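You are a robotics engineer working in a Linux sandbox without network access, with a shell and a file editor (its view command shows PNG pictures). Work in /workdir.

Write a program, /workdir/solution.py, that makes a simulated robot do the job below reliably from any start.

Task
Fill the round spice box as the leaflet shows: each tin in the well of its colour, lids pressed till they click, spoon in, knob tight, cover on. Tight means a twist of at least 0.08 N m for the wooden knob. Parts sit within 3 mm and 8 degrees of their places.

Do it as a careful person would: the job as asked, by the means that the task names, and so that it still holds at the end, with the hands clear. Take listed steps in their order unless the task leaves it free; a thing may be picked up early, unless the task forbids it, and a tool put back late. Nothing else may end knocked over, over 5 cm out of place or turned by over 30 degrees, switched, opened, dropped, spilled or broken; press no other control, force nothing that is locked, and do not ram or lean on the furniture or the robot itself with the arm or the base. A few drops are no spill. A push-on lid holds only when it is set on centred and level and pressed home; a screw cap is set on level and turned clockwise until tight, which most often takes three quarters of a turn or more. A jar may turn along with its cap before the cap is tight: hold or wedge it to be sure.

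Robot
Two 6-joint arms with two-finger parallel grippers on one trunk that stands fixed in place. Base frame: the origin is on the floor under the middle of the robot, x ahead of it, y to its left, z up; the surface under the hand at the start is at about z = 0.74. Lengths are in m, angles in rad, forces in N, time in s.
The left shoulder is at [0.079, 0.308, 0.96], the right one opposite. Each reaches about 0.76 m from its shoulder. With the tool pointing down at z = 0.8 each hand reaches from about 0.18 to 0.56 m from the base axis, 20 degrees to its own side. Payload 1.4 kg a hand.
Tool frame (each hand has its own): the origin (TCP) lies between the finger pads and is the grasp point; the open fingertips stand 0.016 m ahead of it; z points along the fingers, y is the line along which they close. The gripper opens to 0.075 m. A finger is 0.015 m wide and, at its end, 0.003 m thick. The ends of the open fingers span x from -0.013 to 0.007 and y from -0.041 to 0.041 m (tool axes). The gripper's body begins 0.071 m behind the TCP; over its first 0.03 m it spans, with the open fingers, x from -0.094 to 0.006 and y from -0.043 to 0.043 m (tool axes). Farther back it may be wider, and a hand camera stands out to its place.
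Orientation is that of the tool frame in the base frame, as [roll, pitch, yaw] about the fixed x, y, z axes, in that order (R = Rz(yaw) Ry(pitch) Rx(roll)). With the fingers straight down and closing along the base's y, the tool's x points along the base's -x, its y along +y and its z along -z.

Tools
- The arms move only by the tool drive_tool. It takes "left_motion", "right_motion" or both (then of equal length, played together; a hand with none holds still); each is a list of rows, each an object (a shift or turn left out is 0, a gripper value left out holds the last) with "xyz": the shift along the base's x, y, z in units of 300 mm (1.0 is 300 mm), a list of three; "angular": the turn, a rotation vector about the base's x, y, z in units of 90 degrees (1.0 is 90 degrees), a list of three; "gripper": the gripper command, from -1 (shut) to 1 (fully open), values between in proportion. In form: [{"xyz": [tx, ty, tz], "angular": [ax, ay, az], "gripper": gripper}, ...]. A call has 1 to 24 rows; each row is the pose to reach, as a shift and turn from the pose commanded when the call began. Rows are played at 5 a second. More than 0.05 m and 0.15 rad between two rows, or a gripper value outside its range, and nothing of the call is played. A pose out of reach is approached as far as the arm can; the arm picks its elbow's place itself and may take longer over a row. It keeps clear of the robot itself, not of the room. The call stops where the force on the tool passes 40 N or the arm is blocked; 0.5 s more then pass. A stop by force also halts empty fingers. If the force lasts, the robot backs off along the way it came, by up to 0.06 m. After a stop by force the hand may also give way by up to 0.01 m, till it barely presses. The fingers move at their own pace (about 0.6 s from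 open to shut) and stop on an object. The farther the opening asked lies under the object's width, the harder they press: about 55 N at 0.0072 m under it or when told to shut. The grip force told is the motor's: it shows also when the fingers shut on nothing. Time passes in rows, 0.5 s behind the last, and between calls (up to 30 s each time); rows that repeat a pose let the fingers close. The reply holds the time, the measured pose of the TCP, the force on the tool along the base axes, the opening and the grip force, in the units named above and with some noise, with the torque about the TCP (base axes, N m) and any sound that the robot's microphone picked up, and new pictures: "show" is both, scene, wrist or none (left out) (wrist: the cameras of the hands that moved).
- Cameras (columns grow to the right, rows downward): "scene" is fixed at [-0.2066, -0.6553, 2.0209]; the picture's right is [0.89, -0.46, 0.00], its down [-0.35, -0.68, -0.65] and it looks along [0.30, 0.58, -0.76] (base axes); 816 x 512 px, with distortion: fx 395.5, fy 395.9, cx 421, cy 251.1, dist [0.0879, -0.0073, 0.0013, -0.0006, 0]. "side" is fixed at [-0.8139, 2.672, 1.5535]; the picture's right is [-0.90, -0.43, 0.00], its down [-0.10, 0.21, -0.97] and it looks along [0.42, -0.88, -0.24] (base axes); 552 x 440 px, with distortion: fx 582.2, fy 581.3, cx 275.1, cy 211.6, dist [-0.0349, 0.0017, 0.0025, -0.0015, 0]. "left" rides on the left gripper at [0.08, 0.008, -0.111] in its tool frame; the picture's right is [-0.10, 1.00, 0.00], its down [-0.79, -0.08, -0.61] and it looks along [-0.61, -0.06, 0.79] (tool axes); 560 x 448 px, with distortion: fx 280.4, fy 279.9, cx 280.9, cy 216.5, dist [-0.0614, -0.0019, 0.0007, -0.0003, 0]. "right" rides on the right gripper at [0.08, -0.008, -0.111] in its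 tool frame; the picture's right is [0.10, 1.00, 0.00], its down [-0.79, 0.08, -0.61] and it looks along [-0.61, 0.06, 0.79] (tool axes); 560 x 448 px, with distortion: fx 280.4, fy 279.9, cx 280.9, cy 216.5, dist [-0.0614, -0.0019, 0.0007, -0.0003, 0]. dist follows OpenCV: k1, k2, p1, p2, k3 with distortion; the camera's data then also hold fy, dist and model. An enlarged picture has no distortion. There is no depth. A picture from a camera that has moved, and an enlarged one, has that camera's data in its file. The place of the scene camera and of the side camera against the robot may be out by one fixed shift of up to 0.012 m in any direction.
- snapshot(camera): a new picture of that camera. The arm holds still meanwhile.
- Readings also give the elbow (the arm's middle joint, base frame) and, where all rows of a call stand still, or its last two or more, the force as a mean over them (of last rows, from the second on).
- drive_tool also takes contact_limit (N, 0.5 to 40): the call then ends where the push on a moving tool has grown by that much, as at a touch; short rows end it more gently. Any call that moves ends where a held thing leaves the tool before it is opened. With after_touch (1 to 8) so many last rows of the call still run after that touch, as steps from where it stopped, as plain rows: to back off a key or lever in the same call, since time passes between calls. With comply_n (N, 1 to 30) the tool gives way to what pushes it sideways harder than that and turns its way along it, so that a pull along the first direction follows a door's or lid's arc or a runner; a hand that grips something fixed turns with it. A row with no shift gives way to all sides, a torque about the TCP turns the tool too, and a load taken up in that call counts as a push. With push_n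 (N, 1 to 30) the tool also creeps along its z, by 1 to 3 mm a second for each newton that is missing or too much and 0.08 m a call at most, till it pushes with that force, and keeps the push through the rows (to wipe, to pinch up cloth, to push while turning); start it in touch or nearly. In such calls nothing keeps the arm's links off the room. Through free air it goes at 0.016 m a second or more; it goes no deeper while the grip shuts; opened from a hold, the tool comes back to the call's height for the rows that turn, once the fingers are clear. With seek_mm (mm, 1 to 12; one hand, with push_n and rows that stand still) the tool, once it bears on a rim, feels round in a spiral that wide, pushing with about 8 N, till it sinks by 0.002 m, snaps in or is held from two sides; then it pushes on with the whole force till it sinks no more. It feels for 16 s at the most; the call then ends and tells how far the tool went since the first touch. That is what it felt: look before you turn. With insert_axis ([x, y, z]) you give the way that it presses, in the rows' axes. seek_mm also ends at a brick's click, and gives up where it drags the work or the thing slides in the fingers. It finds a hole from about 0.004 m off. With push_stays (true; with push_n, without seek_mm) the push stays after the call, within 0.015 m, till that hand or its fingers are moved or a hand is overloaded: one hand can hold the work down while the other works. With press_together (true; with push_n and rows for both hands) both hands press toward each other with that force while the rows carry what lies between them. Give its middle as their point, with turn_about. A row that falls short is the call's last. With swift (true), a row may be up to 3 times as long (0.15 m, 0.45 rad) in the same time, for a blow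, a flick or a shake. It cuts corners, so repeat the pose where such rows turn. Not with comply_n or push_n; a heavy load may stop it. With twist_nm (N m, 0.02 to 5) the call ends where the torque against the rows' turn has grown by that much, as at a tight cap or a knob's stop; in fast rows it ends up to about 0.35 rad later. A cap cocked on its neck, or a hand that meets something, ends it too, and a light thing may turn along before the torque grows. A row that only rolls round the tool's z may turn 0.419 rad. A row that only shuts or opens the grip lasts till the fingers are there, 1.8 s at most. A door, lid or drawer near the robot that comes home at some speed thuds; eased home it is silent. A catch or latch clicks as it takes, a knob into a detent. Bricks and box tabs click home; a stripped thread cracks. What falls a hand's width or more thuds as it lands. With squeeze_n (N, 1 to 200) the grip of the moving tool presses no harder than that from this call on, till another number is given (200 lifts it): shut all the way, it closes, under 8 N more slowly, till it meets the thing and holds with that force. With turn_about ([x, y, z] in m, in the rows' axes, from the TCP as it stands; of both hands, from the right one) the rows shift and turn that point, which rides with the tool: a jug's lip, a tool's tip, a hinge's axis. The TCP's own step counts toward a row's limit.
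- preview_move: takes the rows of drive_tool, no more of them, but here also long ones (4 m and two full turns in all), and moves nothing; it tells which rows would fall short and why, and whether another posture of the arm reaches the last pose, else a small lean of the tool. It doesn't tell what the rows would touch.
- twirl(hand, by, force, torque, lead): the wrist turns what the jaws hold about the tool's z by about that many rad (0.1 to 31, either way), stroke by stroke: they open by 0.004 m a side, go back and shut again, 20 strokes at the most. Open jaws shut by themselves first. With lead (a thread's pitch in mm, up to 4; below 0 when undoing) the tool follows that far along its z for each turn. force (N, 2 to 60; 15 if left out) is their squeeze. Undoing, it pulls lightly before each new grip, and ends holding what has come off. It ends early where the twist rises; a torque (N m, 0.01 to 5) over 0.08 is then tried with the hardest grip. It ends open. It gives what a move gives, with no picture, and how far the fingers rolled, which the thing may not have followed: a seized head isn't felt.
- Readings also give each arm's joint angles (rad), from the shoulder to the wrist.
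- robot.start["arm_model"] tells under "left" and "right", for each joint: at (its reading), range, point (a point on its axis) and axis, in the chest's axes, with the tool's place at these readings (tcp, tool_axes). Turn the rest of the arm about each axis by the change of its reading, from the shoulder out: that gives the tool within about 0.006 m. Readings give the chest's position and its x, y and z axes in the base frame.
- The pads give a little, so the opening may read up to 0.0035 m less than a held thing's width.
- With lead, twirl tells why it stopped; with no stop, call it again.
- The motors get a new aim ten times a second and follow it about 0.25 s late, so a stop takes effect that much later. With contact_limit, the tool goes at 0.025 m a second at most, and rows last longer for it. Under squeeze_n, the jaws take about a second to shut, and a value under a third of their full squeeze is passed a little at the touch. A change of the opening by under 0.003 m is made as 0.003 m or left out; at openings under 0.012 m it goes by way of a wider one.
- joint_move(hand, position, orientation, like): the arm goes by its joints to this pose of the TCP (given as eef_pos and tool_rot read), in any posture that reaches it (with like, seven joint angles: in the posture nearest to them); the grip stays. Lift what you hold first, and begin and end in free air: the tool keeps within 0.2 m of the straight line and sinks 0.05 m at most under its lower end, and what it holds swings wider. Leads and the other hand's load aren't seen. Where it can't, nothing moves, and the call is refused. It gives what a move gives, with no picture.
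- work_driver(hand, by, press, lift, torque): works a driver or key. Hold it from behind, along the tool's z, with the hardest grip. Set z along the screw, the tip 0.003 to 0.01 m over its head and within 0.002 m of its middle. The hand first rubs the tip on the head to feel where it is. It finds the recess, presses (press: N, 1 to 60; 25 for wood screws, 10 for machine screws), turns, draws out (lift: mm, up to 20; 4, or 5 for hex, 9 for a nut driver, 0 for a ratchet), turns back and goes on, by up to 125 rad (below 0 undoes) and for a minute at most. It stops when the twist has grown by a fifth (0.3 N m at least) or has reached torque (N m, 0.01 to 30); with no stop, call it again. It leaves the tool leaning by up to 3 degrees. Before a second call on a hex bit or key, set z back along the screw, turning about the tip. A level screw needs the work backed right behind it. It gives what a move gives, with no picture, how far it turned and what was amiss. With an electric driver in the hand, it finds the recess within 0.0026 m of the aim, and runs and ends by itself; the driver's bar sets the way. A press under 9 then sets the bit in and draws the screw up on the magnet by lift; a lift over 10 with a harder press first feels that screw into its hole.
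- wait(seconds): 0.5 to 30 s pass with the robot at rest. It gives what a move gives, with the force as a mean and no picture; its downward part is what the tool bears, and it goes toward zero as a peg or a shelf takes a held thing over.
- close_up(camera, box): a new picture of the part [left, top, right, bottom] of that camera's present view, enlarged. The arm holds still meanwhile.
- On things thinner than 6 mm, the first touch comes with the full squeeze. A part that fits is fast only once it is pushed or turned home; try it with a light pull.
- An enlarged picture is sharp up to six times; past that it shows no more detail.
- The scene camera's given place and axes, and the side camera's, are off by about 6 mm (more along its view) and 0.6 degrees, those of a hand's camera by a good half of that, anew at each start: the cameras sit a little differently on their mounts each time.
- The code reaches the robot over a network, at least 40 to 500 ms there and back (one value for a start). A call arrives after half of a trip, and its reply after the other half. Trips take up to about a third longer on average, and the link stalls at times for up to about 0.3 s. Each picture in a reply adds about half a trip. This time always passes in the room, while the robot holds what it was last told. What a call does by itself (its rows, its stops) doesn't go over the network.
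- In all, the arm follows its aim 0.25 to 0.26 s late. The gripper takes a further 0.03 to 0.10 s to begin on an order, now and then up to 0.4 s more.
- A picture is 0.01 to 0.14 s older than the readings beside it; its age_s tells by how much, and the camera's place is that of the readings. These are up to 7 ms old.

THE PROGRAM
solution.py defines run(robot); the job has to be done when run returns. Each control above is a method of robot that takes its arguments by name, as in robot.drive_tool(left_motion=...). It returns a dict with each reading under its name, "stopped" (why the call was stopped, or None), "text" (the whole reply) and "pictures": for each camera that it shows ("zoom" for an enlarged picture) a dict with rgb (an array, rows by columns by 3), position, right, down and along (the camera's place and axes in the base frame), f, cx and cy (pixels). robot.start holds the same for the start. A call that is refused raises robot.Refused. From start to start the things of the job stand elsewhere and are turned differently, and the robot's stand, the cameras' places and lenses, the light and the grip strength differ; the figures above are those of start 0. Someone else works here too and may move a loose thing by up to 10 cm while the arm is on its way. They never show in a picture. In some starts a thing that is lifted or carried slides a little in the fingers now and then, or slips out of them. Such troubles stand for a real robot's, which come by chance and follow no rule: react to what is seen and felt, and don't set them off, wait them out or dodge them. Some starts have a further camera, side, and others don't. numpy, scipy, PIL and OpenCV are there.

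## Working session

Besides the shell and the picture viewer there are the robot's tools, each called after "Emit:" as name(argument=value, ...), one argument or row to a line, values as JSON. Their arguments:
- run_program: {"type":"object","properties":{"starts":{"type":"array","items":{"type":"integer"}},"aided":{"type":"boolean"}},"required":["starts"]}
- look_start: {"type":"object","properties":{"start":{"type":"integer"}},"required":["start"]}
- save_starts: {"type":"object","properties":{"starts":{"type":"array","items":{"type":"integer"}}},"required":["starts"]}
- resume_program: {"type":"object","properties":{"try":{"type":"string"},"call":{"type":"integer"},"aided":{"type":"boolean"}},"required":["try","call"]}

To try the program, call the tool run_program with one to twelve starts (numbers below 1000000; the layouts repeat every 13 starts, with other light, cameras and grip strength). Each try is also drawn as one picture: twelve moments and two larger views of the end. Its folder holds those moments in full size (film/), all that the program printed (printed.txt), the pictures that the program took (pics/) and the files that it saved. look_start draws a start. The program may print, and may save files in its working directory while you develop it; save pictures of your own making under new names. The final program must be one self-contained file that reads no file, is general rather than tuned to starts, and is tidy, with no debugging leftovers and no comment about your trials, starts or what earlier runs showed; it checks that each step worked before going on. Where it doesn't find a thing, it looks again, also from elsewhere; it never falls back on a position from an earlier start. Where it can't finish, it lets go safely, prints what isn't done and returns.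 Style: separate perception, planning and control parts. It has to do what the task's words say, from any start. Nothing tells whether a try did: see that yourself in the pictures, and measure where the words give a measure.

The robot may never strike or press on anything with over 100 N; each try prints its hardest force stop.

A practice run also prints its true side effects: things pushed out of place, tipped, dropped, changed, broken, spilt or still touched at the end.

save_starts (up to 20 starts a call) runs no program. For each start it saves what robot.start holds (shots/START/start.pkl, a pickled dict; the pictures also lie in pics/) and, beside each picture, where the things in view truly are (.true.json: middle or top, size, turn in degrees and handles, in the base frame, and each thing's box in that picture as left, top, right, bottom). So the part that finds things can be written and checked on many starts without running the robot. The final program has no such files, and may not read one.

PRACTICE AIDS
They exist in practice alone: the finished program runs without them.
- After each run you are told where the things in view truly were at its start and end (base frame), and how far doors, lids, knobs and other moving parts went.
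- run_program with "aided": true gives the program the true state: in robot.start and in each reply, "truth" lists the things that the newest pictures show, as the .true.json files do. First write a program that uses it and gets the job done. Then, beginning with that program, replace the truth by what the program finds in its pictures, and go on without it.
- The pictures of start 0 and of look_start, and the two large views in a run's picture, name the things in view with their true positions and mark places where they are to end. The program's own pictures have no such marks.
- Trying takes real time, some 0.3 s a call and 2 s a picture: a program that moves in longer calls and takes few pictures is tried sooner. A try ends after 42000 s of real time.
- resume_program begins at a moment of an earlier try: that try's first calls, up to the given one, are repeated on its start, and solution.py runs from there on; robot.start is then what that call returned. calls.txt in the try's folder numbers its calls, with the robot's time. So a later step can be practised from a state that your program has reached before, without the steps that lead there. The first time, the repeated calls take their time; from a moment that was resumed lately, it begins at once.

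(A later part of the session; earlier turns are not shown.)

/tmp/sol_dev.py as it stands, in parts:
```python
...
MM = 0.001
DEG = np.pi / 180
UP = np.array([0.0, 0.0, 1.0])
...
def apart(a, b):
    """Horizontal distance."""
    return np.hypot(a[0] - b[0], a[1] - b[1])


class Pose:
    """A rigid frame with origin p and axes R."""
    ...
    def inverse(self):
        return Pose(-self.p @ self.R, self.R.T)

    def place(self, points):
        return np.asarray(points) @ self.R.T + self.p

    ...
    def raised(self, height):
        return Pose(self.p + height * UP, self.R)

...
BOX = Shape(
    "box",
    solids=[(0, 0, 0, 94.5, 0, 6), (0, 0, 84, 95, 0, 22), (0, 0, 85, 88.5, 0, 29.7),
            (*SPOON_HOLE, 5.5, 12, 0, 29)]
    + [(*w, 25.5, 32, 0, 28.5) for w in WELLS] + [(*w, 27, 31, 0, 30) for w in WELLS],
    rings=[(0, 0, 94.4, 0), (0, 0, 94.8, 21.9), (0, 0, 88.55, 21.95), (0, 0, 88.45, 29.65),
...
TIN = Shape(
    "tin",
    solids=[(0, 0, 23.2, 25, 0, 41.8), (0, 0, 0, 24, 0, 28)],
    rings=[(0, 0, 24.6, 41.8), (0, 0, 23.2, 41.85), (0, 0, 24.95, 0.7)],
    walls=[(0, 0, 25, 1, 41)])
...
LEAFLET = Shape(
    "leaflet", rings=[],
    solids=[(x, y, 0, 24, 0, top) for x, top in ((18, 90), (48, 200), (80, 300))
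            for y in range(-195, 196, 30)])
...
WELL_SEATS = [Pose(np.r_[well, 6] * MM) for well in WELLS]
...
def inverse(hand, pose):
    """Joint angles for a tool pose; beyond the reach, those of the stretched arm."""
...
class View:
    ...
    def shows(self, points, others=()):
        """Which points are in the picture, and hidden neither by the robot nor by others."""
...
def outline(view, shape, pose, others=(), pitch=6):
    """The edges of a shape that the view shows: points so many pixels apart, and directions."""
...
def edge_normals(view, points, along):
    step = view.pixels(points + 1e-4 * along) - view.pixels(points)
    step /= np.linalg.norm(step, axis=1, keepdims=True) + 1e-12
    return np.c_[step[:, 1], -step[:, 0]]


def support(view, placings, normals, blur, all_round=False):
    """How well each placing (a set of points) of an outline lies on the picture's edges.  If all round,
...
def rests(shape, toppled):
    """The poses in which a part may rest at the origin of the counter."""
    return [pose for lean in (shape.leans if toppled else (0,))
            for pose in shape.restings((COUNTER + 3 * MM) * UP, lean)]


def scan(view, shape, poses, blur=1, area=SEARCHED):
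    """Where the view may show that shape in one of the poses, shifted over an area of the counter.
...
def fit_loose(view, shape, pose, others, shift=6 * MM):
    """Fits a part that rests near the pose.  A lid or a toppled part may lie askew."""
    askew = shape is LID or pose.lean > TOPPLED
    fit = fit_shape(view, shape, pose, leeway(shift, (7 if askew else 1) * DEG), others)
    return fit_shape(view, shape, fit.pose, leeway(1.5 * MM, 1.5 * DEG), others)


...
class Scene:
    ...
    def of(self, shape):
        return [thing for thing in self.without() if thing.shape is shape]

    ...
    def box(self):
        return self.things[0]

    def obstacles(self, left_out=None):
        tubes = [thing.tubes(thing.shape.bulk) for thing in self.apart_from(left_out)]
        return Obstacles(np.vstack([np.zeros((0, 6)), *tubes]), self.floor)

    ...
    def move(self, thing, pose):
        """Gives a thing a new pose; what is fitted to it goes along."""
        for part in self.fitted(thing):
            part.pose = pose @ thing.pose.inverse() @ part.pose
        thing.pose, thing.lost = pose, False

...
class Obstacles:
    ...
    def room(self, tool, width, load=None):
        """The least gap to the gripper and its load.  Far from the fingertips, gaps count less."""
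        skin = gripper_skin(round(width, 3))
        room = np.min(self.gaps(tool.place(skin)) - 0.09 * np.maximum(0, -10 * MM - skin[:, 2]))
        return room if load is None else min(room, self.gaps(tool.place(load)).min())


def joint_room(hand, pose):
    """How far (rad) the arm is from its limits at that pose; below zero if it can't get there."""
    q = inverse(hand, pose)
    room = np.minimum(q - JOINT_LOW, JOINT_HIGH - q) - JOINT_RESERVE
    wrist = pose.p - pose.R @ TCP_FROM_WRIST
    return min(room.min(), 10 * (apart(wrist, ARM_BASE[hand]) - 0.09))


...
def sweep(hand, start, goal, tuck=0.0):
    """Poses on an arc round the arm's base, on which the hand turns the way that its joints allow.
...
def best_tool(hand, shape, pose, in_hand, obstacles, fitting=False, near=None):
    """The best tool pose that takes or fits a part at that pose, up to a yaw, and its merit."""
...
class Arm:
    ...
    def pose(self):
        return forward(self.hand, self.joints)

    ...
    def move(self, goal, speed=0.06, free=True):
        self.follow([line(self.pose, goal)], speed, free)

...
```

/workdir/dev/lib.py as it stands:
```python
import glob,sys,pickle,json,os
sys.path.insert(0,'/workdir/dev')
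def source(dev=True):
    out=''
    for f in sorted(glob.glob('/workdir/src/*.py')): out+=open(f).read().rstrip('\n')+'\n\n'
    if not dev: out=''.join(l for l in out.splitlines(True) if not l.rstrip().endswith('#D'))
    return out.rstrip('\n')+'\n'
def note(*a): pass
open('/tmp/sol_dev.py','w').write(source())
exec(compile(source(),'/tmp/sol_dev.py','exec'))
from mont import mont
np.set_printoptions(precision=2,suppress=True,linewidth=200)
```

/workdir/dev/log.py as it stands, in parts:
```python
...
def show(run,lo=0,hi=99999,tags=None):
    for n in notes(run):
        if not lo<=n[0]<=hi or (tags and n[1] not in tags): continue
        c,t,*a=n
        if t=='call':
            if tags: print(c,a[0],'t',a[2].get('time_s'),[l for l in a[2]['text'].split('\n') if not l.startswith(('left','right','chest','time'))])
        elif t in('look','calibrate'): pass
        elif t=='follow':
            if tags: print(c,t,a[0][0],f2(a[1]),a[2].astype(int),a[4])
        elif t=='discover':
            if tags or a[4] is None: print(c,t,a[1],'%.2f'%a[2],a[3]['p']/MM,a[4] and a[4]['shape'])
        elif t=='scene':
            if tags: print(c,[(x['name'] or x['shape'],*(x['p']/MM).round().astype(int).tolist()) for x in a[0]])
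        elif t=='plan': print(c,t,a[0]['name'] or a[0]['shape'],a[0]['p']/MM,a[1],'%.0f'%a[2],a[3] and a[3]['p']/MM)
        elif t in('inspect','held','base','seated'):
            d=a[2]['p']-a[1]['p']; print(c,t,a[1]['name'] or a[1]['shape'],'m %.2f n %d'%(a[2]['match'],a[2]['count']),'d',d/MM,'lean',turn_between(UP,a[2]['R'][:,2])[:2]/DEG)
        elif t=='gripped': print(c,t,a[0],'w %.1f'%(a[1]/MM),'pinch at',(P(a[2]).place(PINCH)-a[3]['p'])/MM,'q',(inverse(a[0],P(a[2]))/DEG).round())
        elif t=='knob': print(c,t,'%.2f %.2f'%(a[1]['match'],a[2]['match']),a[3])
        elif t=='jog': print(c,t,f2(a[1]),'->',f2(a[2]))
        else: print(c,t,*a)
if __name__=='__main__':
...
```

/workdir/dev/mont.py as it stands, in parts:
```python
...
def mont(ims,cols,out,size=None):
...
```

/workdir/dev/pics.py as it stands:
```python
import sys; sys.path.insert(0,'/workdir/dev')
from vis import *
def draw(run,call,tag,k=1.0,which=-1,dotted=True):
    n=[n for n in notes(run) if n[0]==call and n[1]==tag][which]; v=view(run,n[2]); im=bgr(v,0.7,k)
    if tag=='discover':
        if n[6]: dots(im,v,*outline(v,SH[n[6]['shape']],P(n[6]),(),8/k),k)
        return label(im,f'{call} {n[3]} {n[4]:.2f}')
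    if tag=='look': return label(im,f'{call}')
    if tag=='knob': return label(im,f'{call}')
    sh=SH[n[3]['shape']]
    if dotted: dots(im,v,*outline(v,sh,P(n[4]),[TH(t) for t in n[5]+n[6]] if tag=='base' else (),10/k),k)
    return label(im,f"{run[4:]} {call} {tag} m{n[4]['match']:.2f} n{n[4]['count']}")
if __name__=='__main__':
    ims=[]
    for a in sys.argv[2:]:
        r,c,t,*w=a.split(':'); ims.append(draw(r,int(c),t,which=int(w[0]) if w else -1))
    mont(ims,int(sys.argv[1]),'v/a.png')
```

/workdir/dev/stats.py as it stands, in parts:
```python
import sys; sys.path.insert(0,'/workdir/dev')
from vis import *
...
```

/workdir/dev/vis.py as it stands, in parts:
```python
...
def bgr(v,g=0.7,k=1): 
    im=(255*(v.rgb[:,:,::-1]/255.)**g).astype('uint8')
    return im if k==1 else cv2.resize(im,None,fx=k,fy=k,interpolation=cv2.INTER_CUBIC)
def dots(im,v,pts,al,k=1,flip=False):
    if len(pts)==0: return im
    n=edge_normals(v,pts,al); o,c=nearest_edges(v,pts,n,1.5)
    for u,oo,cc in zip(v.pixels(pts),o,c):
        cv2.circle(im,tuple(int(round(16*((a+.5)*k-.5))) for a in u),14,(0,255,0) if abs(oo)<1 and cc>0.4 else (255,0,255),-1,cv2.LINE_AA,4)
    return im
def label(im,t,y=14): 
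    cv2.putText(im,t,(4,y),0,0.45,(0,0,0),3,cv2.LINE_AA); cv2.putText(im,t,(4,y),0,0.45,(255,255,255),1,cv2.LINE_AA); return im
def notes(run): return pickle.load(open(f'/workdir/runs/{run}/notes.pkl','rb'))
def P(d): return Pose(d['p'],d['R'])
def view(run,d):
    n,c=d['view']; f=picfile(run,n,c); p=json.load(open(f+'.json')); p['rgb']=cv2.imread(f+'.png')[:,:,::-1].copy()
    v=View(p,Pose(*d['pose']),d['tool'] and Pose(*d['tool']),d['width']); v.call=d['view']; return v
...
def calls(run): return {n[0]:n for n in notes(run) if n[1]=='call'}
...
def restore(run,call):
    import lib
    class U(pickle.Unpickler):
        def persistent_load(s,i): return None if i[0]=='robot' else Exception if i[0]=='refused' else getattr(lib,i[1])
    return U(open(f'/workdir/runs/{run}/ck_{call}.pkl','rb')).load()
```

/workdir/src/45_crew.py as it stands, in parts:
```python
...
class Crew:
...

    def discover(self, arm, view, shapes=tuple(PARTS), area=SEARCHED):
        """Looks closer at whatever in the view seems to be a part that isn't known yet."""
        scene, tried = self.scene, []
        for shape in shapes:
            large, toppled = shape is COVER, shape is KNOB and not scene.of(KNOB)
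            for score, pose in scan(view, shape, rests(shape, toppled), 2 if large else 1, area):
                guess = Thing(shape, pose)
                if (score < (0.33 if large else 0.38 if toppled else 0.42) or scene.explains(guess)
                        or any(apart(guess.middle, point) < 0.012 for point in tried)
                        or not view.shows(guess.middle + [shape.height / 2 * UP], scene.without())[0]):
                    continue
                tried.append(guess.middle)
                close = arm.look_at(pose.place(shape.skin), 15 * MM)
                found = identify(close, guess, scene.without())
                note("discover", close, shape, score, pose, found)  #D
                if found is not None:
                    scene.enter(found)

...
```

```bash
cd /workdir && cat > dev/calpics.py <<'E'
import sys; sys.path.insert(0,'/workdir/dev')
from vis import *
run=sys.argv[1]; ims=[]
for n in notes(run):
    if n[1]=='calibrate':
        v=view(run,n[2]); f=n[3]; h=n[4][0]
        print(n[0],h,'m %.2f n %d'%(f['match'],f['count']),(f['p']/MM).round(),'yaw %.0f lean %.1f'%(P(f).yaw/DEG,P(f).lean/DEG),'off',n[5][h][0]/DEG,(n[6]['p']/MM).round(),'%.0f'%(P(n[6]).yaw/DEG))
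        ims.append(label(dots(bgr(v),v,*outline(v,BOX,P(f),(),10)),f'{n[0]} {h}'))
if sys.argv[2:]: mont([ims[int(k)] for k in sys.argv[2:]],3,'v/a.png')
E
python dev/calpics.py 026_start41 0 7 8; python - <<'E'
import sys; sys.path.insert(0,'/workdir/dev')
from vis import *
run='026_start60'; ims=[]; p=Pose((0.626,0.534,0.74))
for n in notes(run):
    if n[0]<125 and n[1] in('look','discover'):
        v=view(run,n[2])
        if v.shows(p.place([0.04*UP]))[0]:
            f=fit_loose(v,TIN,p,[]); pts,al=outline(v,TIN,f.pose)
            sc=[(round(float(s),2)) for s,q in scan(v,TIN,rests(TIN,False),1,p.p[:2]+[[-0.04],[0.04]]) if apart(q.p,p.p)<0.015]
            print(n[0],n[1],'m %.2f n %d'%(f.match,f.count),sc,'sup %.2f'%support(v,pts[None],edge_normals(v,pts,al),1,True)[0],'grain %.2f'%v.grain)
            ims.append(label(bgr(v,1.0),str(n[0])))
mont(ims[:6],3,'v/b.png')
E
```

```text
5 left m 0.60 n 309 [ 537. -103.  746.] yaw -143 lean 2.3 off [ 0.   -0.46 -0.49  2.67  0.71 -0.09] [522. -96. 740.] -143
7 left m 0.85 n 1436 [523. -97. 747.] yaw -143 lean 0.2 off [ 0.    0.19 -0.39  2.21  0.76 -0.09] [524. -98. 740.] -143
9 left m 0.84 n 1437 [527. -95. 742.] yaw -142 lean 0.1 off [ 0.    0.17 -0.3   2.42  0.79 -0.32] [524. -96. 740.] -143
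11 left m 0.86 n 1372 [523. -96. 739.] yaw -142 lean 1.1 off [-0.    0.25 -0.28  1.86  0.63 -0.25] [526. -96. 740.] -142
13 left m 0.87 n 1319 [523. -97. 740.] yaw -143 lean 1.1 off [-0.    0.22 -0.06  1.18  0.8  -0.23] [527. -97. 740.] -142
15 left m 0.86 n 1411 [527. -97. 740.] yaw -143 lean 0.1 off [ 0.    0.23 -0.05  1.14  0.8  -0.26] [527. -97. 740.] -142
17 left m 0.85 n 1345 [525. -97. 742.] yaw -143 lean 0.1 off [-0.    0.24  0.03  1.06  0.85 -0.38] [526. -98. 740.] -143
20 right m 0.77 n 140 [528. -91. 733.] yaw -22 lean 0.6 off [ 6.49  0.34 -0.4  -3.7  -1.58 19.67] [ 523. -103.  740.] -143
41 look m 0.87 n 26 [] sup 0.60 grain 1.80
42 discover m 0.84 n 117 [0.67] sup 0.96 grain 1.13
92 look m 0.83 n 17 [0.21] sup 0.29 grain 1.84
113 look m 0.75 n 30 [0.41] sup 0.69 grain 1.18
114 discover m 0.93 n 188 [] sup 1.24 grain 0.82Traceback (most recent call last):
  File "/workdir/dev/calpics.py", line 9, in <module>
    if sys.argv[2:]: mont([ims[int(k)] for k in sys.argv[2:]],3,'v/a.png')
                           ~~~^^^^^^^^
IndexError: list index out of range
```

View /workdir/v/a.png

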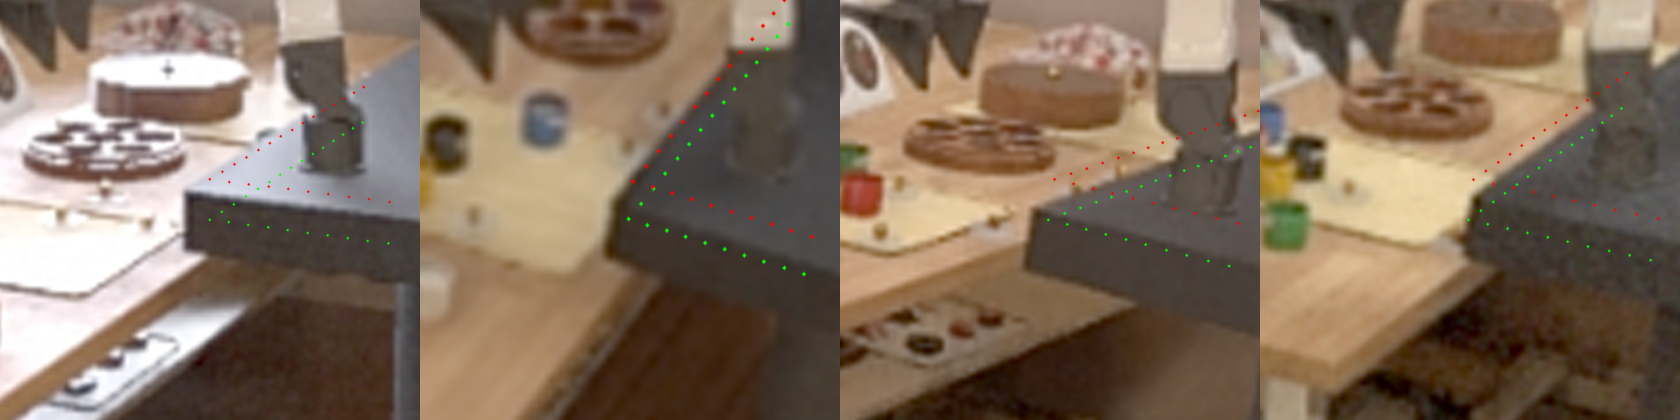

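View /workdir/v/b.png

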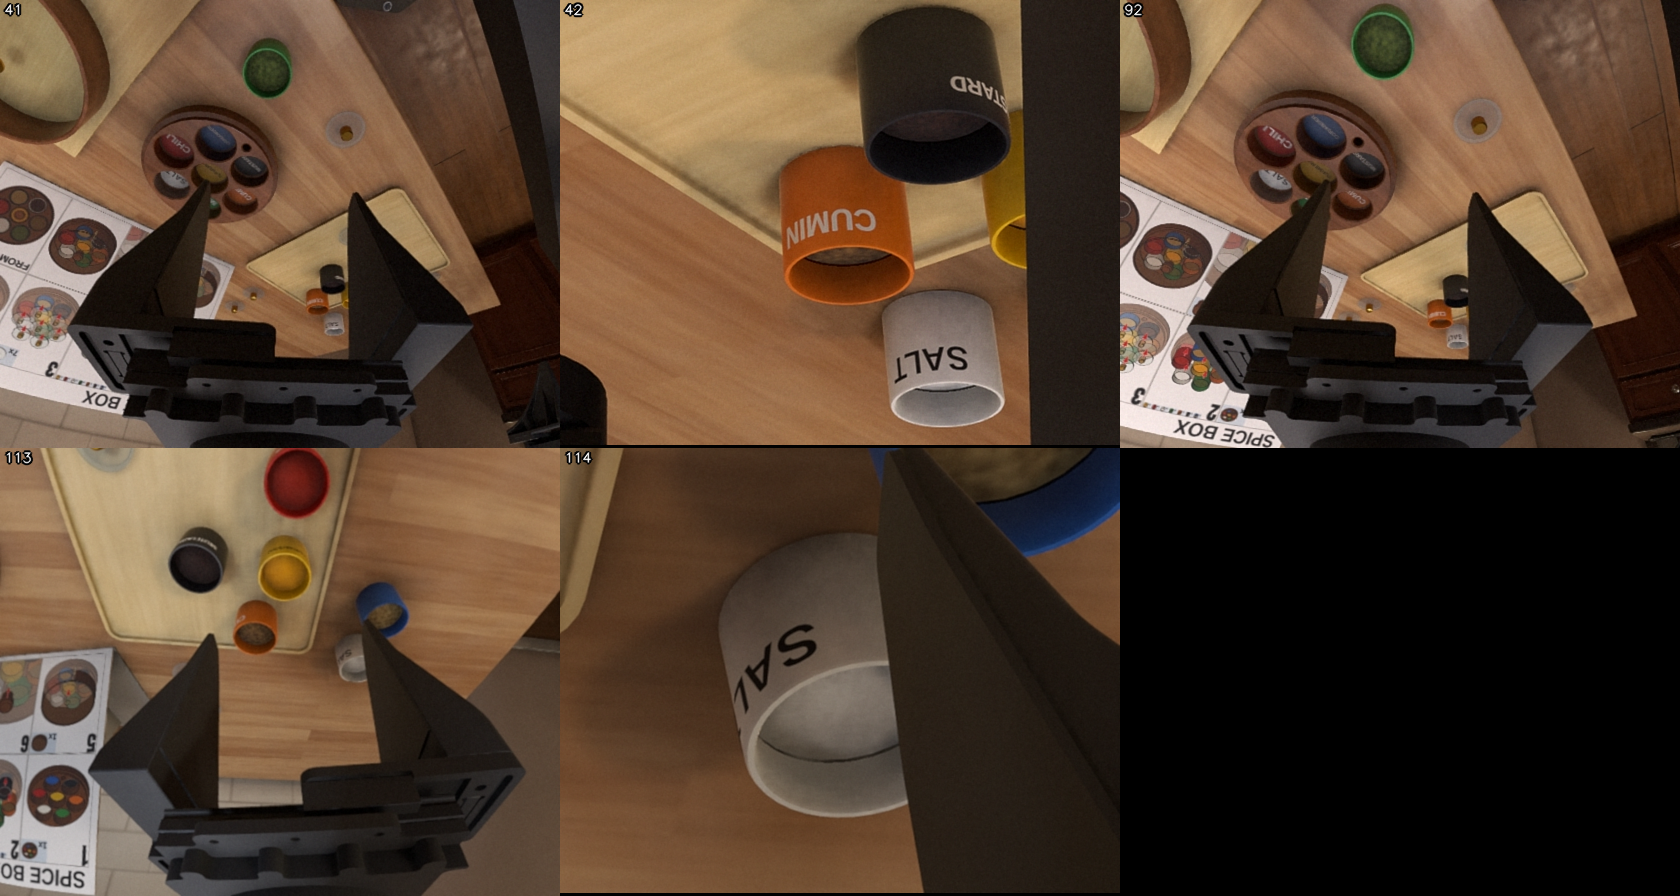

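```bash
cd /workdir && python dev/log.py 026_start36 0 9999 plan,inspect,trouble,gripped,stopped | cut -c1-200 | head -48; python dev/stats.py 026_start36 026_start14 026_start13 026_start25 | grep -v "^("
```

```text
86 plan turmeric [409.2 314.5 741.5] left 15 None
89 inspect turmeric m 0.26 n 204 d [ 3.8  3.7 26.2] lean [ 1.1 -1.1]
91 trouble the turmeric is not where it was
93 plan turmeric [494.8 267.6 739.4] left 8 None
95 inspect turmeric m 0.93 n 189 d [ 0.2 -0.4  1.1] lean [0.7 0.1]
97 gripped left w 49.1 pinch at [ 1.3 -0.6 33.9] q [-4. 49. 80. 43. -1. -4.]
112 plan mint [ 219.5 -128.5  740. ] left 0 None
115 inspect mint m 0.91 n 192 d [-1.9 -0.6  1.6] lean [-0.1  0.4]
117 gripped left w 48.8 pinch at [-0.6  0.5 32.5] q [-66.  60.  59.  61.   0. -36.]
119 stopped left stopped in row 5 (left hand): the held thing left the tool; the commanded pose is now the measured one time_s: 210.3
left_eef_pos: [0.2367, -0.1252, 0.8596]
left_tool_rot: [-3.128, -0.007, 2.686]
left_contact_force: [-2.9, 5.6, -1.3]
left_moment: [-0.02, -0.03, 0.05]
left_gripper_width: 0.0195
left_gripper_force: 0.0
left_joint angles: [1.114, 0.997, 0.0, 0.829, 1.312, 1.555, 0.658]
left_elbow: [0.167, 0.083, 1.103]
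right_eef_pos: [0.226, -0.4554, 0.9805]
right_tool_rot: [3.093, 0.025, 2.236]
right_contact_force: [0.6, -0.2, 0.5]
right_moment: [0.0, -0.01, -0.02]
right_gripper_width: 0.0749
right_gripper_force: 0.0
right_joint angles: [-0.806, -0.031, 0.0, 1.852, 1.293, 1.524, 0.101]
right_elbow: [0.0681, -0.308, 1.2239]
left joints allow a turn about the tool's z of: [2.793, -1.396]
chest position: [0.0001, -0.0001, 0.9598]
chest axes: [[1.0, 0.0, 0.0], [0.0, 1.0, 0.0], [0.0, 0.0, 1.0]]
head pan, tilt: [-0.113, 1.136]
stopped in row 5 (left hand): the held thing left the tool; the commanded pose is now the measured one
119 trouble the left arm stopped: stopped in row 5 (left hand): the held thing left the tool; the commanded pose is now the measured one
127 plan mint [ 245.  -135.   739.4] right 8 None
130 inspect mint m 0.83 n 186 d [-2.5  2.9  0.7] lean [0.3 0.3]
133 gripped right w 49.1 pinch at [ 0.1  0.9 33.5] q [ 45.  16. 136.  22.  -3. -24.]
164 trouble the mint could not be lined up
171 plan mint [ 233.7 -125.8  740.9] right 8 None
173 inspect mint m 0.81 n 186 d [ 0.7  0.  -0.8] lean [0.  0.3]
175 gripped right w 49.1 pinch at [ 0.4  0.9 33.3] q [ 44.  15. 136.  21.   1.   5.]
206 trouble the mint could not be lined up
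222 plan salt [682.  272.6 742.3] left 34 None
226 inspect salt m 0.96 n 189 d [ 1.9 -2.2 -4.7] lean [ 0.6 -0.2]
229 gripped left w 49.1 pinch at [ 3.2 -0.2 38.6] q [-3. 73. 38. 34. -2. -2.]
230 trouble no clear way for the left arm
232 trouble no clear way for the left arm
239 plan salt [684.7 269.5 731.9] left 34 None
241 inspect salt m 0.83 n 195 d [2.1 0.2 6.1] lean [ 0.7 -0. ]
241 trouble no room for the left hand with the salt
026_start36 89 inspect off tin 26.7 mm m 0.26
026_start36 292 inspect off tin 10.6 mm m 0.88
026_start14 114 held moved tin 5.2 mm 0.8 deg m 0.81 True
026_start13 293 inspect off lid 31.8 mm m 0.26
026_start25 159 inspect off tin 10.6 mm m 0.89
```

```bash
cd /workdir && sed -i "s/else: print(c,t,\*a)/elif t=='stopped': print(c,t,*a[:2])\n        else: print(c,t,*a)/" dev/log.py && python - <<'E'
import sys; sys.path.insert(0,'/workdir/dev')
from vis import *
for run,lo,hi in(('026_start36',118,127),):
  for k,n in calls(run).items():
    if lo<=k<=hi: print(k,n[2],n[4].get('left_gripper_width'),n[4].get('left_gripper_force'),n[4].get('heard'))
E
python dev/log.py 026_start36 133 165 held,correct,jog,follow | cut -c1-200; python dev/log.py 026_start36 175 222 correct,follow,trouble,dipped,seated | cut -c1-200
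```

```text
118 drive_tool 0.0488 31.0 None
119 drive_tool 0.0195 0.0 None
120 joint_move 0.0 2.5 None
121 drive_tool 0.0 2.6 None
122 drive_tool 0.0 1.7 None
123 drive_tool 0.0 2.4 None
124 drive_tool 0.0 2.1 None
125 snapshot None None None
126 close_up None None None
127 close_up None None None
134 follow r [-0.18  1.53 -0.92 -0.    0.01 -0.1 ] [ 0 -1 -1  1  0  0] [ 2.5  1.2 -3.3]
135 follow r [ 0.97  1.96 -2.67  1.91  0.88  1.09] [-1 -1  1 -1  1 -1] [-5.1  4.4 -4.5]
136 held mint m 0.74 n 197 d [-0.2  0.3  0.8] lean [-1.7  0.3]
137 follow r [ 0.73  0.76 -3.19  2.1   0.39  0.67] [-1 -1  1 -1 -1 -1] [-1.1  6.3  7.5]
138 held mint m 0.74 n 189 d [ 0.1 -0.  -0.1] lean [ 0.3 -0.2]
139 follow r [ 0.47  0.77 -1.35  0.99  0.34  0.58] [-1 -1  1 -1 -1 -1] [-2.4  2.6 -0.5]
140 held mint m 0.78 n 199 d [-0.1 -0.1  0.3] lean [0.2 0.5]
140 correct right [ 2.4 -2.5  0.   0.6 -0.6 -0. ]
141 jog [ 0.    0.    0.    0.    0.74 -0.93] -> [ 0.12 -0.09 -0.74  0.38  1.25 -0.9 ]
142 held mint m 0.78 n 198 d [-0.   0.1 -0.1] lean [-0.6 -0.6]
142 correct right [-1.7  0.9  0.   1.7  0.1  0. ]
143 jog [0.   0.   0.   0.   0.   1.92] -> [-0.    0.12 -1.19  0.54 -0.05  2.18]
144 held mint m 0.75 n 192 d [ 0.1  0.  -0.2] lean [-0.1 -0.8]
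145 follow r [ 0.37  0.81 -3.15  1.88  0.08  0.22] [-1 -1  1 -1 -1 -1] [1.2 4.8 6.8]
146 held mint m 0.72 n 190 d [ 0.  -0.  -0.1] lean [ 0.7 -0.2]
146 correct right [ 0.7 -3.9  0.   0.6 -0.7  0. ]
147 jog [ 0.    0.    0.    0.36  0.89 -0.26] -> [ 0.03 -0.01  1.06 -0.07  1.19 -0.23]
148 held mint m 0.81 n 202 d [-0.1 -0.1  0.3] lean [-0.7 -0.2]
148 correct right [ 0.8  1.7  0.   1.8 -0.4 -0. ]
149 jog [ 0.   0.   0.  -0.4  0.   0.9] -> [-0.01  0.14 -1.06  0.02 -0.06  1.18]
150 held mint m 0.75 n 192 d [-0.   0.1 -0.2] lean [-0.1 -0.7]
150 correct right [-1.4 -1.3  0.   1.4 -0.   0. ]
151 jog [0.   0.   0.   0.36 0.   0.  ] -> [ 0.04 -0.13 -0.02  0.76  0.02 -0.11]
152 held mint m 0.76 n 195 d [ 0.  -0.   0.1] lean [-0.4 -0.2]
153 follow r [ 0.33  0.68 -3.15  1.79  0.28  0.35] [-1 -1  1 -1 -1 -1] [2.1 4.5 7.9]
154 held mint m 0.74 n 187 d [-0.  -0.1 -0.1] lean [ 0.5 -0.3]
155 follow r [ 0.45  0.88 -1.94  1.1   0.44  0.44] [-1 -1  1 -1 -1 -1] [-0.5  3.4  1.1]
156 held mint m 0.76 n 195 d [-0.  -0.1  0.2] lean [0.3 0.1]
156 correct right [ 0.8 -2.9  0.   0.7 -0.4  0. ]
157 jog [ 0.    0.    0.    0.22  0.71 -0.21] -> [ 0.06  0.14 -1.48  1.39  0.58 -0.22]
158 held mint m 0.75 n 195 d [-0.   0.1 -0.1] lean [-0.2 -0.2]
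159 follow r [ 0.37  0.61 -3.12  1.64  0.41  0.25] [-1 -1  1 -1 -1 -1] [2.7 4.8 8.4]
160 held mint m 0.76 n 185 d [ 0.1  0.1 -0.2] lean [ 0.7 -0.6]
161 follow r [ 0.42  0.45 -1.15  0.52 -0.01  0.2 ] [-1 -1  1 -1 -1 -1] [-0.9  4.1  1.2]
162 held mint m 0.76 n 194 d [-0.1 -0.1  0.3] lean [0.7 0.1]
162 correct right [ 1.4 -3.8  0.   0.3 -0.4  0. ]
163 jog [ 0.    0.    0.    0.23  0.98 -0.25] -> [ 0.06 -0.05 -0.72  0.61  1.27 -0.02]
164 held mint m 0.77 n 195 d [-0.  0.  0.] lean [-0.2 -0.7]
176 follow r [-0.03 -0.23 -0.51  0.36  0.05 -0.16] [-1 -1 -1  1  1 -1] [2.2 1.6 2.6]
177 follow r [ 0.26  1.62 -3.38  2.15 -0.35  0.07] [-1 -1  1 -1 -1 -1] [-0.7  3.5  1.2]
179 follow r [ 0.25  0.83 -3.79  0.39  0.22 -0.11] [-1  1 -1 -1  1 -1] [8.9 8.2 8.8]
181 follow r [ 0.16  0.79 -1.91  0.82  0.25  0.3 ] [-1 -1  1 -1  1 -1] [1.6 2.2 1.5]
182 correct right [-1.3 -2.2  0.   0.4 -0.1  0. ]
185 follow r [-0.02  0.9  -3.46  1.56 -0.34  0.07] [-1 -1  1 -1 -1  0] [4.  3.9 7.2]
186 correct right [-1.7 -3.6  0.   0.1 -0.5  0. ]
189 follow r [ 0.08  0.69 -2.31  0.99 -0.01  0.09] [ 0 -1  1 -1  0  0] [2.6 2.9 4. ]
190 correct right [-1.8 -1.6  0.   0.3 -0.4  0. ]
193 follow r [-0.06  0.85 -3.68  1.35  0.04  0.05] [-1 -1  1 -1  0  0] [6.4 3.8 8.4]
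195 follow r [-0.01  0.01 -1.66  0.17  0.02  0.11] [-1 -1  1 -1  0  0] [5.  3.5 6.8]
197 follow r [ 0.04  0.33 -2.35  0.56  0.03  0.04] [-1 -1  1 -1  0  0] [5.2 4.1 7.1]
199 follow r [ 0.03  0.29 -2.27  0.5   0.    0.03] [-1 -1  1 -1  0  0] [5.2 4.1 7.1]
201 follow r [ 0.04  0.28 -2.26  0.49  0.03  0.04] [-1 -1  1 -1  0  0] [5.2 4.1 7.1]
203 follow r [ 0.03  0.23 -2.15  0.41  0.01  0.04] [-1 -1  1 -1  0  0] [5.2 4.1 7.1]
205 follow r [-0.    0.19 -2.06  0.35  0.02  0.  ] [-1 -1  1 -1  0  0] [5.4 3.8 7. ]
206 trouble the mint could not be lined up
208 follow r [-0.01  0.37 -3.72  2.78  0.07 -0.02] [ 0 -1 -1  1  0  0] [ 0.4 -0.2 12.9]
209 follow r [ 0.95 -0.72  0.03 -0.74  0.15  0.34] [ 1 -1  1 -1 -1 -1] [-1.3  9.2  5.8]
211 follow r [ 0.4  -0.07 -1.17 -0.14  0.39  0.1 ] [-1  1  1 -1 -1 -1] [3.3 5.6 5.6]
213 follow r [ 0.32  0.05 -0.38 -0.42  0.33  0.21] [-1  1  1 -1 -1 -1] [1.5 3.6 1.2]
214 correct right [-1.8 -3.6  0.   0.2  0.2  0. ]
216 correct right [ 0.9  0.3  0.   1.  -0.1  0. ]
217 follow r [-0.    0.08 -0.49 -0.1  -0.04 -0.03] [0 1 0 0 0 0] [1.9 1.6 1.2]
217 dipped [-1.  -0.2 18.3]
218 follow r [ 0.23 -0.36 -1.35  1.55  0.51  0.13] [-1 -1  1 -1 -1 -1] [0.5 1.1 9. ]
221 follow r [ 0.08 -0.16 -1.62  0.88 -0.03 -0.21] [ 0 -1 -1  1  0  0] [2.4 2.7 8.3]
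222 seated mint m 0.95 n 157 d [ 0.6 -0.3 -0.2] lean [ 0.  -0.1]
```

```bash
cd /workdir && python dev/log.py 026_start36 241 9999 plan,inspect,trouble,gripped | grep -B3 -A3 trouble | cut -c1-160; ls runs/026_start36/ck* | head -30 | tr '\n' ' '; python - <<'E'
import sys; sys.path.insert(0,'/workdir/dev')
from vis import *
run='026_start36'; job=restore(run,86); s=job.scene
print([(str(t),*(t.pose.p/MM).round().astype(int).tolist()) for t in s.things], s.of(LEAFLET)[0].pose.yaw/DEG)
T={str(t):t for t in s.things}; box=s.box
for n,w in (('turmeric',0),('mint',1)): s.move(T[n],box.pose@WELL_SEATS[w]); T[n].seat=box
g=[n for n in notes(run) if n[0]==229 and n[1]=='gripped'][0]; tool=P(g[4]); salt=T['salt']; salt.pose=P(g[5]); ih=tool.inverse()@salt.pose
ob=s.obstacles(salt); load=ih.place(TIN.skin)
goal=best_tool('left',TIN,box.pose@WELL_SEATS[6],ih,ob,True)[1].raised(0.048); start=tool.raised(0.028)
print('goal',goal.p,inverse('left',goal)/DEG)
for h in (0,0.02,0.04,0.06):
  for tuck in (0,0.05,0.11):
    ac=sweep('left',start.raised(h),goal.raised(max(0,start.p[2]+h-goal.p[2])),tuck)
    print(h,tuck,[(round(joint_room('left',p)/DEG),round(ob.room(p,0.049,load)/MM)) for p in ac[::3]+ac[-1:]])
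E
```

```text
241 inspect salt m 0.83 n 195 d [2.1 0.2 6.1] lean [ 0.7 -0. ]
241 trouble no room for the left hand with the salt
243 plan salt [686.7 269.7 738. ] left 40 [405.6 157.1 743. ]
245 inspect salt m 0.92 n 200 d [-2.6 -2.1 -1.3] lean [0.7 0.4]
248 gripped left w 49.1 pinch at [ 0.1  0.7 32.5] q [-3. 66. 55. 20. -2. -2.]
--
409 plan lid [ 187.8 -221.2  740.3] right -20 None
412 inspect lid m 0.74 n 94 d [-6.8 -1.7  2.3] lean [-0.1  1.3]
414 inspect lid m 0.99 n 51 d [ 1.5  0.4 -1.8] lean [  1.2 -21.3]
414 trouble no room for the right hand with the lid
416 plan lid [ 182.5 -222.5  740.8] right -40 [ 242.5 -132.1  740.1]
418 inspect lid m 0.00 n 0 d [0. 0. 0.] lean [  1.2 -21.3]
419 trouble the lid is not where it was
421 plan lid [455.  461.1 738.4] left 15 None
425 inspect lid m 0.89 n 280 d [-0.3 -2.5 -1.3] lean [0.8 0.5]
427 gripped left w 13.3 pinch at [-0.1  0.7 18.9] q [22. 42. 96. 26. -0.  2.]
runs/026_start36/ck_112.pkl runs/026_start36/ck_222.pkl runs/026_start36/ck_271.pkl runs/026_start36/ck_289.pkl runs/026_start36/ck_308.pkl runs/026_start36/ck_326.pkl runs/026_start36/ck_343.pkl runs/026_start36/ck_366.pkl runs/026_start36/ck_385.pkl runs/026_start36/ck_409.pkl runs/026_start36/ck_444.pkl runs/026_start36/ck_468.pkl runs/026_start36/ck_489.pkl runs/026_start36/ck_520.pkl runs/026_start36/ck_537.pkl runs/026_start36/ck_653.pkl runs/026_start36/ck_683.pkl runs/026_start36/ck_86.pkl [('box', 416, -45, 740), ('leaflet', 570, -59, 740), ('mint', 219, -128, 740), ('coriander', 478, 160, 744), ('lid', 205, -5, 742), ('lid', 188, -221, 740), ('knob', 369, -190, 739), ('cumin', 322, 305, 747), ('salt', 682, 273, 742), ('chili', 578, 480, 746), ('lid', 333, 163, 747), ('lid', 250, 186, 747), ('cover', 411, -374, 746), ('spoon holder', 362, -507, 747), ('lid',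 250, -547, 744), ('turmeric', 409, 315, 742), ('mustard', 408, 232, 741), ('lid', 455, 461, 738), ('lid', 312, 473, 738)] 6.0
goal [ 0.47 -0.07  0.84] [-41.8   45.9   76.23  23.22   1.31   2.07]
0 0 [(3, 25), (11, 0), (18, -23), (23, -23), (27, -19), (32, -17), (35, -16), (39, -10), (42, 3), (45, 8), (45, 8)]
0 0.05 [(3, 25), (22, 5), (34, -17), (43, -18), (49, -17), (52, -16), (54, -14), (54, -7), (52, 0), (49, 3), (45, 8), (45, 8)]
0 0.11 [(3, 25), (31, 10), (47, -17), (58, -16), (61, -12), (57, 0), (54, 4), (55, 24), (57, 16), (62, 0), (58, 3), (49, 5), (45, 8)]
0.02 0 [(-1, 44), (9, -2), (16, -23), (22, -23), (27, -19), (31, -19), (36, -15), (40, -6), (43, 6), (45, 8)]
0.02 0.05 [(-1, 44), (21, 4), (33, -18), (42, -17), (48, -17), (52, -16), (53, -10), (53, -2), (51, 5), (48, 6), (45, 8)]
0.02 0.11 [(-1, 44), (29, 9), (46, -16), (57, -13), (62, -12), (57, 4), (55, 7), (56, 26), (59, 9), (63, 5), (55, 5), (45, 8), (45, 8)]
0.04 0 [(-11, 44), (4, -2), (13, -23), (19, -23), (25, -18), (30, -19), (34, -14), (38, 4), (42, 18), (44, 18)]
0.04 0.05 [(-11, 44), (18, 4), (31, -18), (40, -17), (46, -16), (50, -13), (52, -8), (51, 7), (50, 18), (47, 18), (44, 18)]
0.04 0.11 [(-11, 44), (27, 9), (44, -16), (56, -12), (63, -12), (58, 7), (56, 14), (57, 26), (60, 18), (61, 18), (54, 18), (44, 18), (44, 18)]
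0.06 0 [(-17, 44), (-3, -2), (8, -21), (15, -23), (21, -18), (26, -19), (31, -11), (35, 9), (39, 28), (42, 38)]
0.06 0.05 [(-17, 44), (14, 4), (28, -18), (38, -17), (44, -16), (48, -10), (49, -4), (49, 10), (47, 26), (44, 38), (42, 38)]
0.06 0.11 [(-17, 44), (24, 9), (41, -16), (54, -6), (62, -4), (61, 7), (59, 24), (59, 28), (62, 35), (59, 38), (51, 38), (42, 38), (42, 38)]
```

```bash
cd /workdir && python dev/log.py 026_start36 488 522 plan,inspect,trouble,gripped,follow | cut -c1-160 | head -14; python dev/log.py 026_start14 0 9999 plan,inspect,trouble,gripped | grep -A3 "trouble\|plan lid \[ *1[678]" | cut -c1-160;  python dev/calpics.py 026_start36 | tail -7; python dev/pics.py 3 026_start36:412:inspect 026_start36:414:inspect 026_start36:418:inspect
```

```text
488 follow l [ 0.01  0.01  0.45 -0.33 -0.11  0.01] [ 0 -1 -1  1  0  0] [-0.5  1.1 -1.9]
491 follow l [ 0.43 -0.   -0.09  0.41 -0.07  0.2 ] [ 1 -1  1  1  1  1] [-2.3  0.5  0.7]
492 follow r [ 0.43  0.16 -0.92  0.23 -0.96 -0.48] [ 1  1 -1  1 -1 -1] [-0.4  5.   3. ]
494 plan lid [ 186.3 -222.9  740.9] right -30 None
496 follow r [ 0.62 -0.06  0.6  -0.67 -0.64  1.01] [-1  1  1 -1 -1  1] [-3.1  3.3 -1.5]
497 inspect lid m 0.83 n 182 d [-5.5  0.5  1.3] lean [-0.   1.3]
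498 follow r [ 0.2  -0.38  0.67  0.02 -0.42  0.34] [-1  1  1 -1 -1  1] [-3.8  0.9  1.5]
502 gripped right w 13.3 pinch at [ 1.4  1.2 19. ] q [ 17.  37. 127.  46.  -9.  15.]
503 follow r [-0.11 -0.2  -0.53 -0.73  0.09 -0.13] [ 0 -1 -1  1  0  0] [ 6.5  1.3 -1.6]
505 follow r [ 0.62  0.78 -1.17  0.27  0.2   0.64] [ 1  1  1 -1  1 -1] [-0.1  6.2 -0.4]
507 follow r [ 0.21  0.1  -0.31 -0.15  0.92  0.22] [-1  1  1 -1 -1 -1] [2.  1.8 2.2]
513 follow r [ 0.09 -0.27 -0.    0.05 -0.02  0.05] [0 1 0 0 0 0] [-0.1  0.9  1.6]
519 follow r [ 0.11 -0.03 -0.97  0.28 -0.09 -0.17] [ 0 -1 -1  1  0  0] [1.9 4.6 3.1]
520 plan spoon [ 362.4 -507.3  747.1] right 0 None
199 trouble the left arm stopped: stopped in row 5 (left hand): the held thing left the tool; the commanded pose is now the measured one
210 plan mustard [412.5 311.4 740.7] left 15 None
213 inspect mustard m 0.81 n 184 d [ 0.9 -0.8 -0.1] lean [0.6 0.4]
215 gripped left w 48.8 pinch at [ 1.4 -0.5 33.8] q [  1.  28. 117.  21.  -0.   2.]
--
328 plan lid [182.7 296.8 743. ] left -30 None
332 inspect lid m 0.77 n 86 d [-4.5 -0.6 -1.8] lean [-0.1 -6.7]
335 gripped left w 13.9 pinch at [-3.4  0.  19.4] q [ -1.  27. 139.  37.   0.  -1.]
350 plan lid [328.9 375.9 743.2] left 22 None
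20 right m 0.67 n 341 [422. -44. 741.] yaw -1 lean 3.8 off [ 0.67 -0.03 -0.11  1.13  3.08 -6.44] [417. -44. 740.] 7
22 right m 0.88 n 1347 [420. -48. 743.] yaw 6 lean 0.5 off [ 1.38  0.24 -0.04  1.07  3.5  -5.77] [417. -44. 740.] 6
24 right m 0.85 n 1361 [418. -45. 742.] yaw 6 lean 0.2 off [ 1.45  0.2   0.1   1.27  3.57 -5.74] [416. -45. 740.] 6
26 right m 0.87 n 1362 [417. -46. 740.] yaw 6 lean 0.4 off [ 1.54  0.17  0.14  1.22  3.7  -5.82] [416. -45. 740.] 6
28 right m 0.86 n 1430 [412. -45. 739.] yaw 6 lean 0.7 off [ 1.41 -0.01  0.29  1.01  3.47 -5.9 ] [416. -45. 740.] 6
30 right m 0.88 n 1386 [416. -45. 741.] yaw 6 lean 0.6 off [ 1.42 -0.03  0.36  1.    3.51 -5.95] [416. -45. 740.] 6
32 right m 0.86 n 1441 [413. -44. 743.] yaw 7 lean 1.0 off [ 1.3   0.05  0.41  0.92  3.5  -5.83] [416. -45. 740.] 6
```

View /workdir/v/a.png

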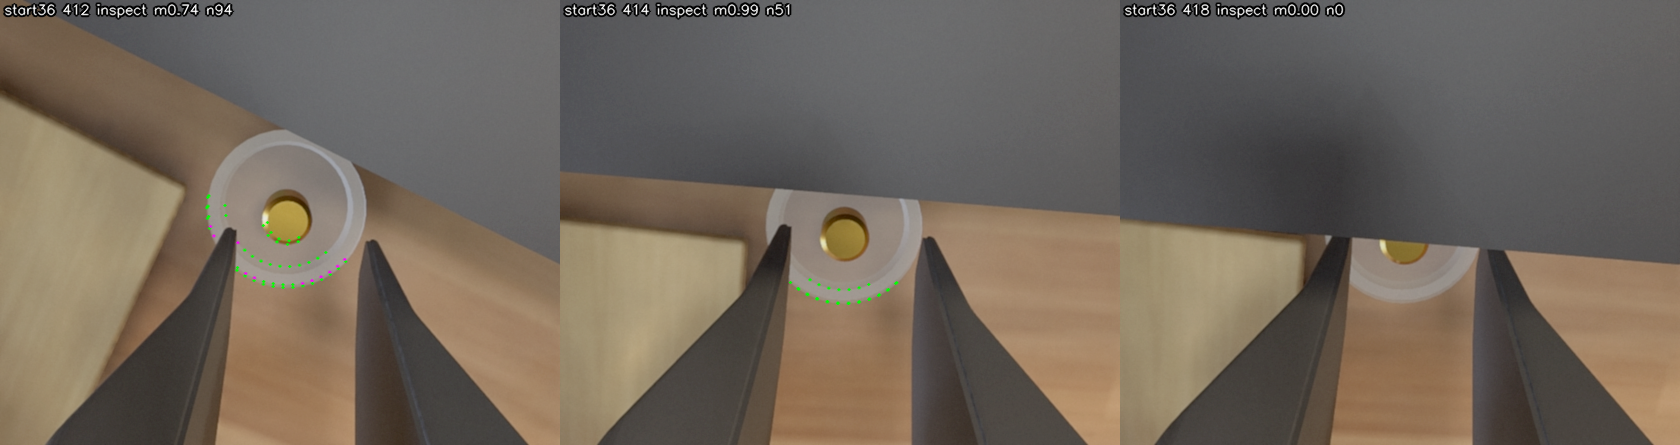

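```bash
cd /workdir && python dev/log.py 026_start13 0 9999 plan,inspect,trouble,gripped,held,correct,dipped,pressed,seated,follow | grep -B22 -A16 "did not click" | cut -c1-160; python - <<'E'
import sys; sys.path.insert(0,'/workdir/dev')
from vis import *
import collections
C=collections.Counter()
for r in sorted(glob.glob('runs/02[56]*')):
    run=r[5:]; print(run,[n[2] for n in notes(run) if n[1]=='pressed' and 'snap' in n[3]])
E
```

```text
299 inspect lid m 0.87 n 279 d [ 0.2 -2.4  0.2] lean [ 0.6 -0. ]
300 follow l [ 0.17 -0.09 -0.01  0.06 -0.03  0.33] [-1  1  1 -1  1  1] [0.3 1.6 0.6]
300 correct left [-0.3 -1.6 -0.6 -0.1  0.1  0.1]
301 gripped left w 13.6 pinch at [ 0.5  1.4 18.1] q [ -7.  39. 103.  16.   0.   3.]
302 follow l [ 0.    0.06 -0.42  0.01 -0.07  0.04] [-1 -1 -1  1  1  1] [ 2.6 -0.1  1.5]
303 follow l [-0.08  0.71 -1.45  0.66  0.32  0.04] [-1  1  1 -1  1  1] [ 0.5 -2.5  0.5]
304 held lid m 0.81 n 244 d [-0.2  0.4 -0.8] lean [-0.7 -0.3]
305 follow l [-0.11  0.66 -1.6   0.54 -0.19 -0.04] [ 1  1  1 -1  1  1] [ 2.4 -2.4  1.8]
306 held lid m 0.79 n 266 d [ 0.1 -0.  -0. ] lean [-0.8 -0.6]
306 correct left [-1.   3.1  0.  -0.3 -0.2 -0. ]
308 held lid m 0.78 n 270 d [-0. -0.  0.] lean [-0.2 -0.7]
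308 correct left [-0.4  1.1  0.  -0.9 -0.1 -0. ]
310 held lid m 0.79 n 281 d [ 0. -0.  0.] lean [ 0.1 -0.5]
310 correct left [ 0.7 -0.1  0.  -1.  -0.2 -0. ]
311 follow l [-0.19 -0.91  0.93 -0.3   0.01 -0.04] [0 1 0 0 0 0] [-1.7 -1.1  3.9]
311 dipped [-3.6 -0.1  3.9]
312 pressed 12  [0.5, -0.8, 11.4]
313 pressed 18  [0.9, -1.5, 16.8]
314 pressed 24  [1.7, -0.5, 21.0]
315 pressed 30  [2.4, -1.7, 27.1]
316 pressed 35  [-4.5, 2.9, 31.7]
317 pressed 35  [-6.5, 5.1, 31.9]
317 trouble the lid did not click
319 follow l [ 0.12 -0.78  1.46 -0.91  0.07  0.1 ] [ 0 -1 -1  1  0  0] [0.2 1.1 0.4]
320 follow l [ 0.03 -0.08  0.62 -0.67 -0.13 -0.26] [ 1  1  1 -1 -1 -1] [ 0.1  0.5 -1.8]
321 follow l [-0.09 -1.04  0.43  0.32 -0.    0.12] [-1  1  1 -1  1  1] [-0.4 -0.6  7.1]
324 follow l [-0.03 -0.35  0.18  0.13 -0.08 -0.02] [ 0 -1 -1  1  0  0] [-0.4  0.1  2.2]
324 plan lid [565.9  89.9 740.2] left 22 None
325 follow l [ 0.01 -0.02 -0.05 -0.08  0.2   0.21] [-1  1  1 -1 -1  0] [ 0.4 -0.5  0.5]
326 inspect lid m 0.89 n 280 d [-0.9  0.5 -2.5] lean [ 0.4 -0.1]
327 follow l [-0.03 -0.15  0.29 -0.28  0.33  0.12] [-1  1  1 -1 -1  0] [-0.3 -1.1  0.1]
327 correct left [ 0.3  1.1 -0.1  0.3  0.   0.3]
328 gripped left w 13.6 pinch at [ 0.4 -1.3 17.7] q [-23.  63.  58.  37.  -5. -12.]
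329 follow l [ 0.03 -0.31  0.28  0.12 -0.2   0.02] [-1 -1 -1  1 -1  0] [-0.7  1.2  1.3]
330 follow l [-0.34  0.25 -0.52  0.12 -0.29  0.02] [-1 -1  1 -1  1  1] [-0.5 -2.7  0.3]
331 held lid m 0.80 n 242 d [-0.2  0.2  0.3] lean [-0.5 -0.6]
332 follow l [-0.31 -0.23  0.79 -0.42 -0.16 -0.11] [ 1  1  1 -1  1  1] [-2.6 -1.3 -1.7]
333 held lid m 0.79 n 277 d [ 0.1 -0.   0. ] lean [-0.6 -0.1]
333 correct left [ 2.5  1.1  0.  -0.5 -0.4 -0. ]
025_start16 [18, 24, 18, 24, 24, 24, 18]
025_start18 [24, 24, 24, 18, 18, 24, 24]
025_start19 [18, 24, 24, 18, 24, 24, 24]
025_start20 [18, 18, 24, 18, 12, 24, 18]
025_start23 [24, 18, 24, 24, 24, 18]
025_start24 [24, 18, 24, 24, 18, 24, 24]
026_start13 [24, 24, 18, 18, 24, 24, 24]
026_start14 [18, 24, 18, 24, 18, 18, 18]
026_start25 [24, 18, 18, 24, 24, 24, 18]
026_start36 [24, 24, 24, 24, 24, 24, 24]
026_start41 []
026_start60 []
```

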